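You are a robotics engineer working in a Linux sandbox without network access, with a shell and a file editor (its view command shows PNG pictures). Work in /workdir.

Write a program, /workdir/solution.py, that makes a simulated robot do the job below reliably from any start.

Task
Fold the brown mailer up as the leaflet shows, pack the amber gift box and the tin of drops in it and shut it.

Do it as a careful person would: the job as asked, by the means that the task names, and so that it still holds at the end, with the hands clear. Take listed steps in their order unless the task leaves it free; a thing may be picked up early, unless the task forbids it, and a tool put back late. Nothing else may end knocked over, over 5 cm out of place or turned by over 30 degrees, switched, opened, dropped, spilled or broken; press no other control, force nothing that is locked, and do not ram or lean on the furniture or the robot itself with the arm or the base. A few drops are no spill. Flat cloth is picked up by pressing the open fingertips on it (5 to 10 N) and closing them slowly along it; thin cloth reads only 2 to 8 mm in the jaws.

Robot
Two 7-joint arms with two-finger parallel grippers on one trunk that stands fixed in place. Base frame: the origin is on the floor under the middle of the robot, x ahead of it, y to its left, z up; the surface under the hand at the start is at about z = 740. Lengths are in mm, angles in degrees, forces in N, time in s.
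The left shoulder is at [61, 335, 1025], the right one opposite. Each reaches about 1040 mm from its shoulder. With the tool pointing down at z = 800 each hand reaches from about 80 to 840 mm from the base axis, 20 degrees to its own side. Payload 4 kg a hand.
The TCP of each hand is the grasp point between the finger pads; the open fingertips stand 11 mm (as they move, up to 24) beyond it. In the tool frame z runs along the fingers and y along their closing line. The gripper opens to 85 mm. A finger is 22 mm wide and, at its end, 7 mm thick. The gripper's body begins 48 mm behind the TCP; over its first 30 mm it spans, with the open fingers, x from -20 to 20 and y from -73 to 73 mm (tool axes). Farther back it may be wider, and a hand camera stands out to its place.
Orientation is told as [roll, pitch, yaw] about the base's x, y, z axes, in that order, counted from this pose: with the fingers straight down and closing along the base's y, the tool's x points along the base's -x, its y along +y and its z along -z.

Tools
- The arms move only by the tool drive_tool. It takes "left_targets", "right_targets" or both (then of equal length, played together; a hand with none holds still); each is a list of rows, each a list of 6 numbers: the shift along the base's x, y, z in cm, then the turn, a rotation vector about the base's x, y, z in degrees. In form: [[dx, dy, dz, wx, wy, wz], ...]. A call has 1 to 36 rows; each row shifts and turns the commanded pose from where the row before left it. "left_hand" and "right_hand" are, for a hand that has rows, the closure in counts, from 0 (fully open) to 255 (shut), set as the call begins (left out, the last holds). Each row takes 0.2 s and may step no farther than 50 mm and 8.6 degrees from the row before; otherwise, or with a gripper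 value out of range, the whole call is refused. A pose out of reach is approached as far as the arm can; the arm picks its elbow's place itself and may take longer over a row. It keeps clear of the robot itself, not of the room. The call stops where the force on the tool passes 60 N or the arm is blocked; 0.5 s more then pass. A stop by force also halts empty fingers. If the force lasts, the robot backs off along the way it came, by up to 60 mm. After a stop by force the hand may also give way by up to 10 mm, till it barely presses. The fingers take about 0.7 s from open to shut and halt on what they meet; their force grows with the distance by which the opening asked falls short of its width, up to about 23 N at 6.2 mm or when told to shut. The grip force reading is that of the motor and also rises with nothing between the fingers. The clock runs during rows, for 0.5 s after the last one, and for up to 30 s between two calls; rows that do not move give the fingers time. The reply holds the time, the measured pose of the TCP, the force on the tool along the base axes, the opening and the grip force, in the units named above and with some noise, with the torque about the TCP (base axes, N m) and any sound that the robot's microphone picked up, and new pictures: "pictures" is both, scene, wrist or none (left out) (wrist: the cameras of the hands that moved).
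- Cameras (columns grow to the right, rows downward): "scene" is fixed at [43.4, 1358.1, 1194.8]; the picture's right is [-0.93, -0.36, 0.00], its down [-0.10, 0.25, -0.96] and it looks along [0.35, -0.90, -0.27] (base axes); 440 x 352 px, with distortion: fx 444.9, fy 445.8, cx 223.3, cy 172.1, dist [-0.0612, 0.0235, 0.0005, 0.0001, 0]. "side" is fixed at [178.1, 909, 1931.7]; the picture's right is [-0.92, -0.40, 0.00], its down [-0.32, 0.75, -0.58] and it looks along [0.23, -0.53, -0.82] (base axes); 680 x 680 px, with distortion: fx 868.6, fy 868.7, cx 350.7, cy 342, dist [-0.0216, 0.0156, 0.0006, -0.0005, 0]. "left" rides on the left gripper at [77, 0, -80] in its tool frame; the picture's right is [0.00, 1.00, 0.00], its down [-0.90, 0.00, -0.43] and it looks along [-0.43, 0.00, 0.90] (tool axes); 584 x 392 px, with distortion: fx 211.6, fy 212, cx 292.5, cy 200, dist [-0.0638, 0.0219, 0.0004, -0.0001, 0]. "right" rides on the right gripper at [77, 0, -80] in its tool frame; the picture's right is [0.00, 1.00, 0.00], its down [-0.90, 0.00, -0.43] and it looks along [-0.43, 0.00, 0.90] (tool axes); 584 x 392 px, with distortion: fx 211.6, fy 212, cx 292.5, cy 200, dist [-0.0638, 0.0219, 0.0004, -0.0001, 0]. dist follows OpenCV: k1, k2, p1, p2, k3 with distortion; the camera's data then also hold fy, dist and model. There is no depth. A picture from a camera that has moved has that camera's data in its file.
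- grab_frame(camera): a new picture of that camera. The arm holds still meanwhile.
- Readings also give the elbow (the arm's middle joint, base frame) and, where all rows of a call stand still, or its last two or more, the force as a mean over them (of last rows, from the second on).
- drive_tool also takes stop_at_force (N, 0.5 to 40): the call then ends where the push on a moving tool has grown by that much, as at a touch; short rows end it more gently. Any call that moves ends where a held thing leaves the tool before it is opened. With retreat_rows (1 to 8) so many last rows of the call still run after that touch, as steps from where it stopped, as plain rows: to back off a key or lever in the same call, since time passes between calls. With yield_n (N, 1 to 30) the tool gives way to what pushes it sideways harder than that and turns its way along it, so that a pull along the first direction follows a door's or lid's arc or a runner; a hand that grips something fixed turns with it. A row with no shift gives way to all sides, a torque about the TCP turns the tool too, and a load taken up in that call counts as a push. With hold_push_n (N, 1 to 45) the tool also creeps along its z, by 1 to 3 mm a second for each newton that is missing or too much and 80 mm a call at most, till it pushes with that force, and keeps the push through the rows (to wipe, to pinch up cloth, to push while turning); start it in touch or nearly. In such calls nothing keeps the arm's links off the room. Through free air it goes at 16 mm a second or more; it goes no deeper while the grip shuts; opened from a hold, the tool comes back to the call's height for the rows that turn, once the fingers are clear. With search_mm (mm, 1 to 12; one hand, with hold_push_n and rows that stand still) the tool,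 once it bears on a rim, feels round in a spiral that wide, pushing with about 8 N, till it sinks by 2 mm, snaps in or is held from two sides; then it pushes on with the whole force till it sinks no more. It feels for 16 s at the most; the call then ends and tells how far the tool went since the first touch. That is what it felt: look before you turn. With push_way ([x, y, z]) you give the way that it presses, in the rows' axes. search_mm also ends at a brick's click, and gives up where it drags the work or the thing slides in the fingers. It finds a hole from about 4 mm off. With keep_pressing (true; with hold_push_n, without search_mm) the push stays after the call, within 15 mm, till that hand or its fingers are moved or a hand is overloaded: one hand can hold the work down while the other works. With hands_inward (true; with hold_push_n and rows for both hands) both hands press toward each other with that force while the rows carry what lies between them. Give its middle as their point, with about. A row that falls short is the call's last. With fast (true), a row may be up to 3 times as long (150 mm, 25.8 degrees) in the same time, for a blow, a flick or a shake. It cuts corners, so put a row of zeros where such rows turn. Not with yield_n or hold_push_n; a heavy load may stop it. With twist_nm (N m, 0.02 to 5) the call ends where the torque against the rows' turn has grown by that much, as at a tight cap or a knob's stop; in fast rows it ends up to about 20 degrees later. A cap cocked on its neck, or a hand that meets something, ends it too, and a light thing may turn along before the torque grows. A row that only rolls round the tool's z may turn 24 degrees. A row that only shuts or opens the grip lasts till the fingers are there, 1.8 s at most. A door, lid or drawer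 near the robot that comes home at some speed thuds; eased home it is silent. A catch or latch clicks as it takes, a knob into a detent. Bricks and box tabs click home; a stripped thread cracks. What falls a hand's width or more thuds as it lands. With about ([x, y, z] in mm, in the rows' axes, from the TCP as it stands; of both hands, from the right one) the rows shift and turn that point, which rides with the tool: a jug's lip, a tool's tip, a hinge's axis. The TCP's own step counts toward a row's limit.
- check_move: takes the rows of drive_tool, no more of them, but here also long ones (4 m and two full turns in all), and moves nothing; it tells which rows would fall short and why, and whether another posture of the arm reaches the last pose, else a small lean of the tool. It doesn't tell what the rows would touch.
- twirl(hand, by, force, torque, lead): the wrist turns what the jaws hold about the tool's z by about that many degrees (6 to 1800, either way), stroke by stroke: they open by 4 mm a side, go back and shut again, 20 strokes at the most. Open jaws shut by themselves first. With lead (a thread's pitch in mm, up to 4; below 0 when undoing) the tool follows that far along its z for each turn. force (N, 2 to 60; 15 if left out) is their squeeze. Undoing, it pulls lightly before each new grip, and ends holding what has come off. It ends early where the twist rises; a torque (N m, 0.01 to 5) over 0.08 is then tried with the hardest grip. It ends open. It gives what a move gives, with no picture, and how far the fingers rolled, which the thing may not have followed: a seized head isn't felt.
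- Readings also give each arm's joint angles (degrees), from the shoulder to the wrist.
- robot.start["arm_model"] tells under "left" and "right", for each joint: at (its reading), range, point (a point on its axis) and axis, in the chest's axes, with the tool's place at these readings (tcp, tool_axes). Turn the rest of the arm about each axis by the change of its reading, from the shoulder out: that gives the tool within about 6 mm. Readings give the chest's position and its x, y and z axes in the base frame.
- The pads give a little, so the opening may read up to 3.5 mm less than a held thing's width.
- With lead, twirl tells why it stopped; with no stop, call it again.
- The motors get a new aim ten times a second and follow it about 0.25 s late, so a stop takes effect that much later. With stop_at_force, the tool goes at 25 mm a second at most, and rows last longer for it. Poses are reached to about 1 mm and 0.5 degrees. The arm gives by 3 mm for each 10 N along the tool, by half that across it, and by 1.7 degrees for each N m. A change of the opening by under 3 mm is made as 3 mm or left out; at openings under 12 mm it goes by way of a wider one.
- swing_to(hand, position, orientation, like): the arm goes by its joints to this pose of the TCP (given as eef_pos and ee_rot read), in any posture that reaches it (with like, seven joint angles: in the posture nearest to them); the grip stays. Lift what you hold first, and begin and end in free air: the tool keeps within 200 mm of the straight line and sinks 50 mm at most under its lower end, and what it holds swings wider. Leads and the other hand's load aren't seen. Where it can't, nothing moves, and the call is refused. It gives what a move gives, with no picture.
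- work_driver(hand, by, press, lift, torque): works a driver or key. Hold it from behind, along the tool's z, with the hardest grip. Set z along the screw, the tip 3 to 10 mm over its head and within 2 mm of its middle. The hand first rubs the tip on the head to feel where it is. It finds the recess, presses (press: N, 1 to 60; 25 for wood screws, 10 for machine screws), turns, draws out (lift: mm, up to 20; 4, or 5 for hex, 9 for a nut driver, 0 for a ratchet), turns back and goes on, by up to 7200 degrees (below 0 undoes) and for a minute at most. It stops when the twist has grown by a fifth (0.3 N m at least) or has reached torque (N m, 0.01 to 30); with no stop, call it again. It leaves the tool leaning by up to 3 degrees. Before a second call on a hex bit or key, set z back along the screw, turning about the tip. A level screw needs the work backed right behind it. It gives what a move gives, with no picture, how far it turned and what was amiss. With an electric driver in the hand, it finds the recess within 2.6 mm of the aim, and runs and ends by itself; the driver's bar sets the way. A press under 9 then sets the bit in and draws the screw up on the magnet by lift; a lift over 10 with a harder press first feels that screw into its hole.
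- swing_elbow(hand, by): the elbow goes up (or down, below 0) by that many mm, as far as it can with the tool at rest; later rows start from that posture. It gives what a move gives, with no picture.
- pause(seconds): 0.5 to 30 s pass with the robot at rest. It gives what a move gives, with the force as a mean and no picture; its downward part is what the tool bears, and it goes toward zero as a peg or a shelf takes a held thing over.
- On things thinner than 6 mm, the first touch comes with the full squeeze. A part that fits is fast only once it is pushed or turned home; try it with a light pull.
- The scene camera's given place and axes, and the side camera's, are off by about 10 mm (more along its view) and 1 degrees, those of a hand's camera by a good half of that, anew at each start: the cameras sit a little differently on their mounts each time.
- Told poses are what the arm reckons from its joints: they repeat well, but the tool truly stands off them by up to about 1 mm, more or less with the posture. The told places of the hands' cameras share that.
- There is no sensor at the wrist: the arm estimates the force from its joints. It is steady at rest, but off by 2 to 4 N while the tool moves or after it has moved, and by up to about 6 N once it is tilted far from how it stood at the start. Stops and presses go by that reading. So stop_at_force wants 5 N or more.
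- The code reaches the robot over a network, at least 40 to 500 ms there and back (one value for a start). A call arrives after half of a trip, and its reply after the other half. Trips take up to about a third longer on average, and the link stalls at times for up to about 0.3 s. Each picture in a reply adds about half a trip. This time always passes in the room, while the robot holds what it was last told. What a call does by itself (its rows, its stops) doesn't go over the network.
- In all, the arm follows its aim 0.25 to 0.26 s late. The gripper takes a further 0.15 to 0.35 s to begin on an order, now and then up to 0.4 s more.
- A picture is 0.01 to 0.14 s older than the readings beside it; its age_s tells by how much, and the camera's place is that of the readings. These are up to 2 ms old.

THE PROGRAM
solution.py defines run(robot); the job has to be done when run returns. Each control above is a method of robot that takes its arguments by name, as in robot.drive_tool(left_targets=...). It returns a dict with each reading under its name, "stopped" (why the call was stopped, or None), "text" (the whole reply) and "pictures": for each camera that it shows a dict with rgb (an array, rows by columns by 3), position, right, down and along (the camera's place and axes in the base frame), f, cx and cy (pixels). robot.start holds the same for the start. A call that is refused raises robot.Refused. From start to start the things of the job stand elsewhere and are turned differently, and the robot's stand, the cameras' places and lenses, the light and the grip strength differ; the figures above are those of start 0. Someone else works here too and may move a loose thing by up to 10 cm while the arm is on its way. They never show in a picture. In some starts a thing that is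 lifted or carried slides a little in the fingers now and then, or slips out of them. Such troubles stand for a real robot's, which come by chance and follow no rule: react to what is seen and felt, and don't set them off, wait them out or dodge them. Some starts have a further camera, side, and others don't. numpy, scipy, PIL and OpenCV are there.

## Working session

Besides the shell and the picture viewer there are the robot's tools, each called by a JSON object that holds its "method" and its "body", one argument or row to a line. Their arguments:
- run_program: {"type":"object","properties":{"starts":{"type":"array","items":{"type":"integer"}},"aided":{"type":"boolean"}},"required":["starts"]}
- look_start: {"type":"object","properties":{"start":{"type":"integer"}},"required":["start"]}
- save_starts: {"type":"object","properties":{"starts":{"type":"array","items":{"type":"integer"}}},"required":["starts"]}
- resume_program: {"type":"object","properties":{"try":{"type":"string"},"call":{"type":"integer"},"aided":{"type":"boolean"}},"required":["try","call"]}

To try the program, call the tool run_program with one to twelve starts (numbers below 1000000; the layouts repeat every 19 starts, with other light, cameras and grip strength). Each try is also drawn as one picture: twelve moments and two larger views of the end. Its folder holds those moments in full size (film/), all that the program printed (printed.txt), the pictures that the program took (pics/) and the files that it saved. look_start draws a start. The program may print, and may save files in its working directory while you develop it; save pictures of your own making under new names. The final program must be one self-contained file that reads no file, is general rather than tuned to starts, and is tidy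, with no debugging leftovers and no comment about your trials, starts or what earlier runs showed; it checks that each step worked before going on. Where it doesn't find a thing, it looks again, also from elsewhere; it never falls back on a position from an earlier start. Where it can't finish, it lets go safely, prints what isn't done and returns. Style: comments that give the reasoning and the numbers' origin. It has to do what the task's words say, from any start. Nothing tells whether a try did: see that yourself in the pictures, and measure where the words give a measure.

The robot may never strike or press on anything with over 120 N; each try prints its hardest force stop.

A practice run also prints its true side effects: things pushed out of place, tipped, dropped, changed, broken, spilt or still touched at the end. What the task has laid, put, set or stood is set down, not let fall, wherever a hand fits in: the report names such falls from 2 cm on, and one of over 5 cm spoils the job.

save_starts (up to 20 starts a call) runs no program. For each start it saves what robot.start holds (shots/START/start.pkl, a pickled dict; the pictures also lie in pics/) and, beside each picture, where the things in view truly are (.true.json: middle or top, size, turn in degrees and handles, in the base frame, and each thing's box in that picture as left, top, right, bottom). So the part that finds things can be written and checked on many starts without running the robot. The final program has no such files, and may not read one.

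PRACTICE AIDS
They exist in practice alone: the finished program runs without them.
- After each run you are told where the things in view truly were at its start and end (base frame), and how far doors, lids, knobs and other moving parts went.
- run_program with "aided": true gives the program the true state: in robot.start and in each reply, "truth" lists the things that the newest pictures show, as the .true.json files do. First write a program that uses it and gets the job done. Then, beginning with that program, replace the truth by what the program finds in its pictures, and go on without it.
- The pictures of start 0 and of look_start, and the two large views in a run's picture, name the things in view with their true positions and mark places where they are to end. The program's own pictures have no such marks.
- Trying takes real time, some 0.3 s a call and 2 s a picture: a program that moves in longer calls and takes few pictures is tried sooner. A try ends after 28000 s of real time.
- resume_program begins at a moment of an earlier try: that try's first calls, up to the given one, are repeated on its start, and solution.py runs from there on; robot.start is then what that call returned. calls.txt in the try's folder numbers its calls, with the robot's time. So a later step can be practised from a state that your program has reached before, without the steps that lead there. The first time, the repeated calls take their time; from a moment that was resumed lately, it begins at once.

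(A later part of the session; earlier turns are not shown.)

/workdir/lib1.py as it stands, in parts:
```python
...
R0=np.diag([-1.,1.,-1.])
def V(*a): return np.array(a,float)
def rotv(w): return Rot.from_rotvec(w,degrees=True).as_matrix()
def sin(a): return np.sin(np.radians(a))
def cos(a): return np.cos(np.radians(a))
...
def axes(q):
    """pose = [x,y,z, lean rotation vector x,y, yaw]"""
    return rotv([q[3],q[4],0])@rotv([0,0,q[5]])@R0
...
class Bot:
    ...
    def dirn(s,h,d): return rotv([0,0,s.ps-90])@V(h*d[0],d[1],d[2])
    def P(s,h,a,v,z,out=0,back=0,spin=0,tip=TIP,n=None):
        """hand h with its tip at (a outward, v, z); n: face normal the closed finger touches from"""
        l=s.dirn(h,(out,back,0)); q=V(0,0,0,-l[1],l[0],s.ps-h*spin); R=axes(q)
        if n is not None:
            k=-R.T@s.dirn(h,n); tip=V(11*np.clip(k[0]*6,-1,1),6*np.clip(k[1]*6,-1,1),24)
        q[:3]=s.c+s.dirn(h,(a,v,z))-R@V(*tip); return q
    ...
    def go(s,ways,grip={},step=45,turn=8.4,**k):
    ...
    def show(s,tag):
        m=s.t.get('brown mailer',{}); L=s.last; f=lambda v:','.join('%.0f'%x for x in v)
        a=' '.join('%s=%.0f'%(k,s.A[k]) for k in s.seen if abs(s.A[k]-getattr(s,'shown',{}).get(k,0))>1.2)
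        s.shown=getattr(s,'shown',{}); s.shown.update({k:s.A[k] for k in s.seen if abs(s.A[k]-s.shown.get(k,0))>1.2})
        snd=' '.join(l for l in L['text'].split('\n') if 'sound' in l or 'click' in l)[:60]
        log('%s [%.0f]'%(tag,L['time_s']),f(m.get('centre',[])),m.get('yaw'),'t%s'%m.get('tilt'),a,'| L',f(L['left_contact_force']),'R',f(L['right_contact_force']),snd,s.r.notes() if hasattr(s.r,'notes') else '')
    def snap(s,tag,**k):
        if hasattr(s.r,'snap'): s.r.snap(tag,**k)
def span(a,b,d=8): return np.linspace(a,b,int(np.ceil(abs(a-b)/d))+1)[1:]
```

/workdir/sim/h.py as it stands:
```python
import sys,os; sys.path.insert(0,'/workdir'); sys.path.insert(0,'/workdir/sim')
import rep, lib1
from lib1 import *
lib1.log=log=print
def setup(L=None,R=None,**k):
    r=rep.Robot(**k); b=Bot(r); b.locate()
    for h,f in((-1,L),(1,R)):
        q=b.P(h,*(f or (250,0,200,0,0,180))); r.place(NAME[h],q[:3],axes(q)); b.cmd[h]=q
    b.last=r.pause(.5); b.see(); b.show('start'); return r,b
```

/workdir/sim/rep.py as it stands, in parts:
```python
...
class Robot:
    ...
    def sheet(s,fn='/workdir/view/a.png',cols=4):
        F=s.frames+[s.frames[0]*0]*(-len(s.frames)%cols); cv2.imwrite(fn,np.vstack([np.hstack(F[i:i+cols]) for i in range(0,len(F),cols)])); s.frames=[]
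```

View /workdir/view/a.png

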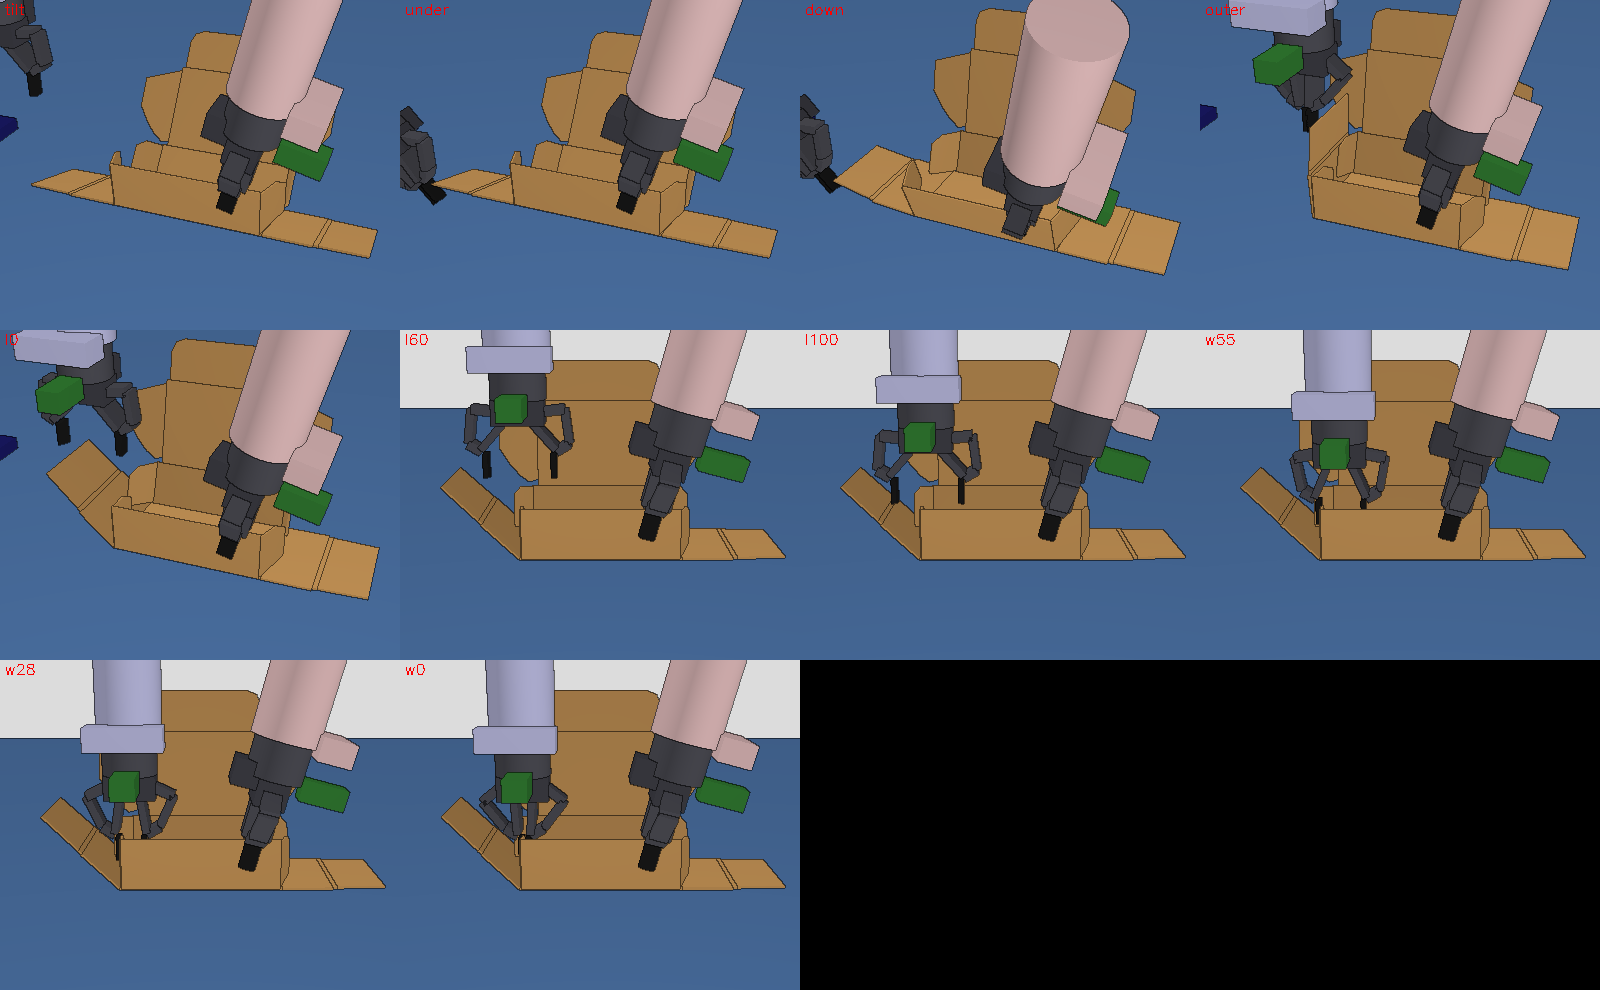

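```bash
cd /workdir; cat >> lib1.py <<'E'
def turned(q,o,w):
    """pose q after a rigid turn w (rotation vector, degrees) about the point o"""
    T=rotv(w); R=T@axes(q)@R0; n=R[:,2]; l=np.cross([0,0,1],n); l=l/max(1e-9,np.linalg.norm(l))*np.degrees(np.arccos(min(1,n[2])))
    Z=rotv(-l)@R; y=np.degrees(np.arctan2(Z[1,0],Z[0,0])); near=q[5]+w[2]
    return V(*(o+T@(q[:3]-o)),l[0],l[1],near+(y-near+180)%360-180)
def shift(q,d): return q+V(*d,0,0,0)
def up(q,dz): return shift(q,(0,0,dz))
def tipz(w): return -32+57.12*np.sqrt(1-((w/2-5)/57.12)**2)-.9
def counts(w): return int(np.clip((85.2-w)*3,0,255))
E
cd sim; cat > roll.py <<'E'
from h import *
def pinch_front(b,g,a=60,deep=32,F=68,out=15):
    """hand g takes the front wall from above"""
    U=b.dirn(1,(1,0,0)); fo=b.c+b.dirn(1,(0,-66.7,1.5)); bo=b.c+b.dirn(1,(0,66.7,0))
    def G(th,r,t=0): return turned(turned(b.P(g,a,-66.7,1.5+r,out,0,270),fo,U*(90-th)),bo,-U*t)
    f=b.A['F']
    b.go({g:[G(f,130),G(f,78)]},{g:130}); b.go({g:[G(f,68-deep)]},step=20)
    b.go({g:[b.cmd[g]]*3},{g:255}); b.go({g:[G(t,68-deep) for t in span(f,F)]}); b.show('pinched'); return lambda t,F=F:G(F,68-deep,t)
def roll(b,h,G):
    g=-h
    b.go({g:[G(6),G(12),G(18)]}); b.show('tilt')
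    def E(t,v=None,over=14):
        out=max(0,45-t*.5); r=139.5; v=-42+max(0,t-40)*.7
        return b.P(h,108.5+r*cos(t)+1.5*sin(t),v,1.5+r*sin(t)-1.5*cos(t),out,0,0,tip=(0,h*7,24-over))
    u=E(9.5); away=b.dirn(h,(1,0,0))
    b.go({h:[up(shift(u,35*away),50),shift(u,35*away),u]},{h:255}); b.show('under')
    b.go({g:[G(12),G(6),up(G(0),-6)]}); b.show('down')
    b.go({h:[E(x) for x in span(10,88)]}); b.show('O88')
    b.go({g:[up(G(0,f),-4) for f in span(68,90)]}); b.show('upright'); b.snap('outer')
    def S(a,z,w=85.2,out=0,v=-8): return b.P(h,a,v,z,out,0,0,tip=(0,h*(w/2+3.5),tipz(w)))
    b.go({h:[S(114,122)]}); b.go({h:[b.cmd[h]]*3},{h:0}); b.show('I0'); b.snap('I0',az=180,el=15)
    for t in (20,40,60,80,100,120):
        d=54; b.go({h:[S(108.5+5*cos(t)-d*sin(t),69.5+d*cos(t)+1.5*sin(t))]},step=15); b.show('I%d'%t)
        if t in(60,100): b.snap('I%d'%t,az=180,el=15)
    return S
def test(limit,slope=.59,**k):
    top=min(limit,135); e=slope*(limit-11); w=slope*(top-11)
    r,b=setup(pose=(470,0,-90),limit=limit,slope=slope,angles={'F':(w,top),'B':(w,top),'lid':(6,22),**{n:(e,limit) for n in('LFe','LBe','RFe','RBe')}},R=(200,-60,200,0,0,270),L=(300,0,150,0,0,0),**k)
    h,g=-1,1
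    G=pinch_front(b,g); S=roll(b,h,G)
    for w,z in((70,38),(55,32),(40,32),(28,32),(18,32),(0,32)):
        b.go({h:[S(110-max(w,9)-3.5,z,max(w,9))]*4},{h:counts(w)}); b.show('w%d'%w)
        if w in(55,28,0): b.snap('w%d'%w,az=120,el=15,dist=600)
    return r,b
if __name__=='__main__':
    r,b=test(135); r.sheet()
E
python3 roll.py | sed 's/F~R:pad.:[0-9]* \?//g'
```

```text
start [1] 470,0,741 -90.0 t0 F=73 B=71 lid=6 LFe=73 RFe=73 LBe=73 RBe=73 | L 0,0,0 R 0,-0,0  
pinched [5] 470,0,742 -90.0 t0 F=68 | L -0,0,0 R -0,-0,-0  
tilt [7] 474,0,762 -90.0 t18 B=68 | L 0,-0,0 R -0,-0,-0  
under [9] 474,0,762 -90.0 t18  | L -0,-0,0 R -0,-0,-0  
down [10] 472,0,741 -90.1 t0 B=71 Lo=6 Lt=3 Li=3 | L -0,1,-1 R 2,-0,12  L:padm~Li:2
O88 [12] 471,-1,741 -90.4 t0 B=69 LFe=87 LBe=87 Lo=84 | L -0,2,0 R 2,-1,7  L:padm~Li:3 LFe~Lo:0 LBe~Lo:0
upright [13] 470,-1,742 -90.0 t0 F=90 LFe=90 | L 0,2,0 R -0,-1,2  LFe~Lo:1 LBe~Lo:0 L:padm~Li:2
I0 [15] 470,-1,742 -90.0 t0 Lo=86 | L 0,2,-0 R -0,-1,2  LFe~Lo:1 LBe~Lo:0 L:padm~Li:2
I20 [16] 470,-2,742 -90.2 t0 LBe=91 Lo=90 Lt=8 Li=7 | L 0,4,1 R -0,-4,2  LFe~Lo:4 LBe~Lo:1 L:padm~Li:4 LBe~Lt:1
I40 [17] 470,-3,741 -90.2 t0 LBe=94 Lt=29 | L 0,4,2 R 0,-4,1  LFe~Lo:6 LBe~Lt:1 L:padm~Li:6
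I60 [18] 470,-3,741 -90.2 t0 B=72 LBe=98 Lt=52 | L 0,3,3 R -0,-3,1  LFe~Lo:5 LBe~Lt:1 L:padm~Li:4 LBe~Li:3
I80 [19] 470,-3,741 -90.2 t0 B=76 LBe=105 Lt=72 | L 0,3,4 R -1,-3,0  LFe~Lo:6 LBe~Li:16 L:padm~Li:7
I100 [20] 470,-3,741 -90.2 t0 B=79 LBe=104 Lt=59 Li=44 | L -0,3,10 R 0,-2,0  LFe~Lo:10 LBe~Li:40 L:padm~Li:14
I120 [21] 470,-1,741 -89.9 t0 B=81 LBe=90 Lo=88 Lt=74 Li=53 | L 0,-1,4 R -1,0,-0  LFe~Lo:5 LBe~Li:33 L:padm~Li:11 LBe~Lt:4 LBe~Lo:1
w70 [22] 470,-2,741 -90.0 t0 B=76 Lt=56 Li=42 | L 1,2,2 R -1,-2,-0  LFe~Lo:1 LBe~Lo:1 LBe~Lt:2 LBe~Li:4 L:padm~Li:4 L:padp~Lo:6
w55 [23] 470,-2,741 -89.9 t0 LBe=88 Lo=82 Lt=49 Li=54 | L 0,1,3 R -0,-0,-0  LFe~Lo:1 LBe~Lo:3 LBe~Li:8 L:padp~Lo:24 L:padm~Li:24
w40 [24] 470,-1,742 -89.9 t0 LBe=86 Lo=76 Li=58 | L 0,-0,0 R -0,0,0  LFe~Lo:1 LBe~Lo:3 LBe~Li:7 L:padp~Lo:29 L:padm~Li:29 L:padp~Lt:0
w28 [26] 470,-0,743 -90.0 t1 B=78 LBe=85 Lo=71 Lt=48 Li=60 | L 0,0,-0 R -1,0,1  LFe~Lo:1 LBe~Lo:2 LBe~Li:6 L:padp~Lo:27 L:padp~Lt:5 L:padm~Li:29
w18 [27] 470,-1,743 -90.0 t1 B=72 LBe=81 Lo=66 Lt=42 Li=58 | L 0,1,-0 R -0,-1,1  LFe~Lo:1 LBe~Lo:2 LBe~Li:5 L:padp~Lo:23 L:padp~Lt:12 L:padm~Li:27 L:knucklem~Li:27
w0 [28] 470,-1,742 -90.0 t0 B=70 LBe=79 Lo=63 | L 0,1,0 R -0,-1,0  LFe~Lo:1 LBe~Lo:1 LBe~Li:3 L:padp~Lo:19 L:padp~Lt:15 L:knucklem~Li:29
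```

View /workdir/view/a.png

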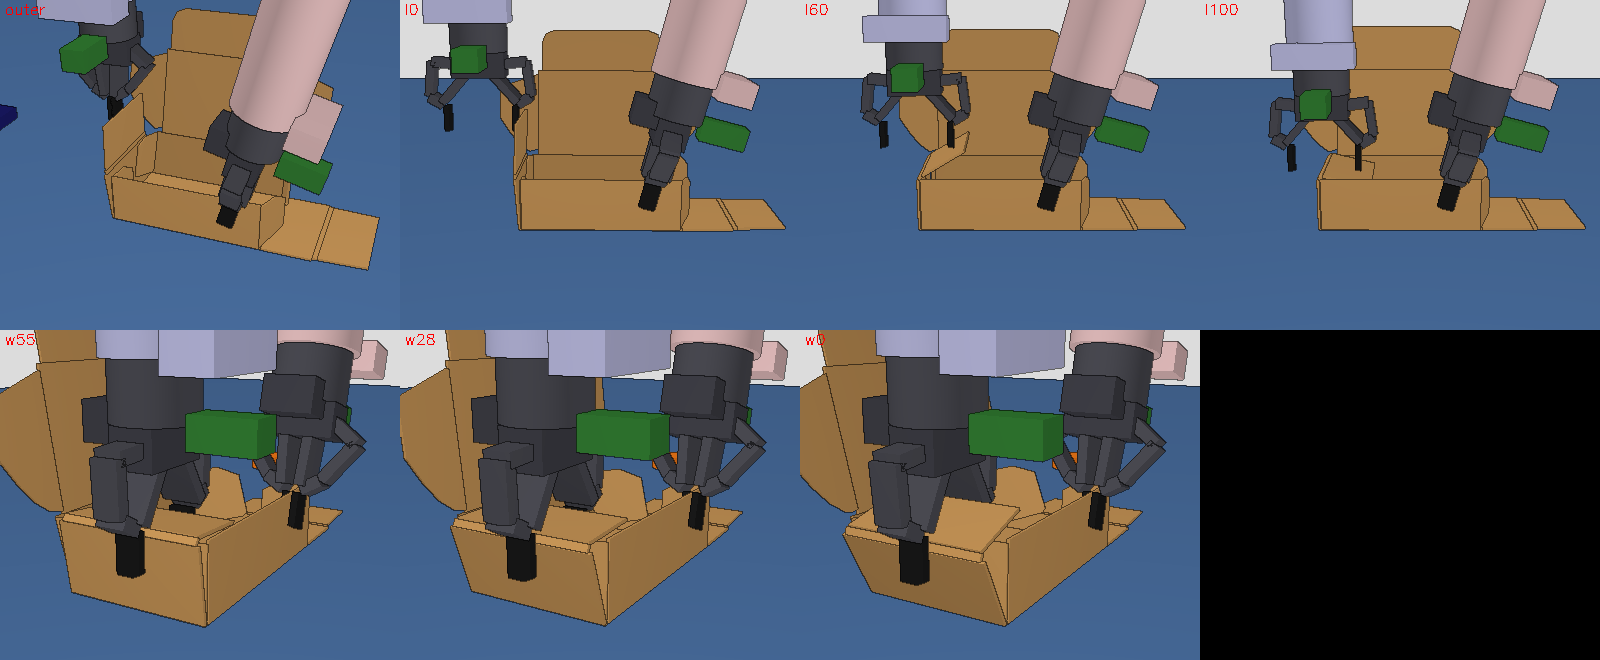

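```bash
cd /workdir/sim; python3 - <<'E'
s=open('roll.py').read()
i=s.index("    def S(a,z,w=85.2"); j=s.index("def test(")
s=s[:i]+'''    def S(a,z,w=46,out=0,v=-8): return b.P(h,a,v,z,out,0,0,tip=(0,h*w/2,tipz(w)))
    b.go({h:[S(118,116)]}); b.go({h:[b.cmd[h]]*3},{h:counts(46)}); b.show('I0')
    for t,a,z in ((25,99,112),(50,83,103),(75,72,85),(90,65,70),(110,65,54),(125,65,42)):
        b.go({h:[S(a,z)]},step=15); b.show('I%d'%t)
        if t in(50,90,125): b.snap('I%d'%t,az=180,el=15,dist=600)
    for w,z in((30,35),(18,33),(9.6,33)):
        b.go({h:[S(110.5-w,z,w)]*4},{h:counts(w) if w>10 else 255}); b.show('w%d %.1f'%(w,b.last[NAME[h]+'_grip_width']))
        b.snap('w%d'%w,az=120,el=15,dist=600)
    b.go({h:[b.cmd[h]]*3+[up(b.cmd[h],100)],g:[b.cmd[g]]*3+[up(b.cmd[g],100)]},{h:counts(35),g:counts(35)}); b.show('free'); b.snap('free',az=220,el=35,dist=600)
'''+s[j:]
i=s.index("    for w,z in((70,38)"); j=s.index("    return r,b")
s=s[:i]+s[j:]
open('roll.py','w').write(s)
E
python3 roll.py | sed 's/F~R:pad.:[0-9]* \?//g' | tail -12
```

```text
upright [13] 470,-1,742 -90.0 t0 F=90 LFe=90 | L 0,2,0 R -0,-1,2  LFe~Lo:1 LBe~Lo:0 L:padm~Li:2
I0 [15] 470,-1,742 -90.0 t0 Lo=86 | L 0,2,-0 R -0,-1,1  LFe~Lo:1 LBe~Lo:1 L:padm~Li:2
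I25 [16] 470,-3,741 -90.2 t0 LBe=91 Lo=90 Lt=9 Li=8 | L 1,5,2 R -0,-4,1  LFe~Lo:5 LBe~Lo:1 L:padm~Li:5 LBe~Lt:1
I50 [17] 470,-3,741 -90.2 t0 B=71 LBe=94 Lt=34 | L 0,4,3 R -1,-4,1  LFe~Lo:5 LBe~Lt:1 L:padm~Li:7
I75 [18] 470,-2,741 -90.2 t0 B=74 LBe=102 Lt=64 Li=7 | L -0,2,4 R -0,-2,1  LFe~Lo:5 LBe~Lt:1 L:padm~Li:6 LBe~Li:6
I90 [19] 470,-3,741 -90.2 t0 B=78 LBe=105 Lt=67 Li=25 | L -0,4,8 R -0,-3,1  LFe~Lo:9 LBe~Li:30 L:padm~Li:12
I110 [20] 470,-2,741 -90.0 t0 B=80 LBe=89 Lo=87 Li=52 | L -0,0,4 R -0,-1,0  LFe~Lo:11 LBe~Li:47 L:padm~Li:17 LBe~Lo:0 LBe~Lt:1 L:padp~Lo:1
I125 [20] 470,-1,741 -89.9 t0 Lt=71 Li=60 | L -0,-0,3 R -1,-0,-0  LFe~Lo:1 LBe~Lt:3 LBe~Li:5 L:padm~Li:4 LBe~Lo:1 L:padp~Lo:2
w30 31.2 [22] 470,-1,741 -89.9 t0 B=81 Lo=88 Li=80 | L 0,-0,3 R -1,0,-0  LBe~Lt:5 LBe~Li:3 L:padp~Lo:10 L:padm~Li:5 LFe~Lo:1 LBe~Lo:2
w18 19.3 [23] 470,-0,742 -89.9 t0 Lt=70 Li=96 | L 0,-1,2 R -0,1,-0  LBe~Lt:5 LBe~Li:3 L:padp~Lo:10 L:padm~Li:5 LFe~Lo:2 LBe~Lo:3
w9 9.1 [24] 470,-0,742 -89.9 t0 B=83 Lt=90 Li=90 | L 0,-1,1 R -1,1,-0  sound: click LBe~Lo:2 LBe~Li:3 L:padp~Lo:42 L:padm~Li:41 LFe~Lo:2 LBe~Lt:2 LFe~Li:5
free [26] 473,0,741 -89.1 t0 F=83 Lo=90 | L 0,0,-0 R -0,0,0  LBe~Lo:1 LBe~Lt:1 LFe~Lo:1 LFe~Lt:2
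```

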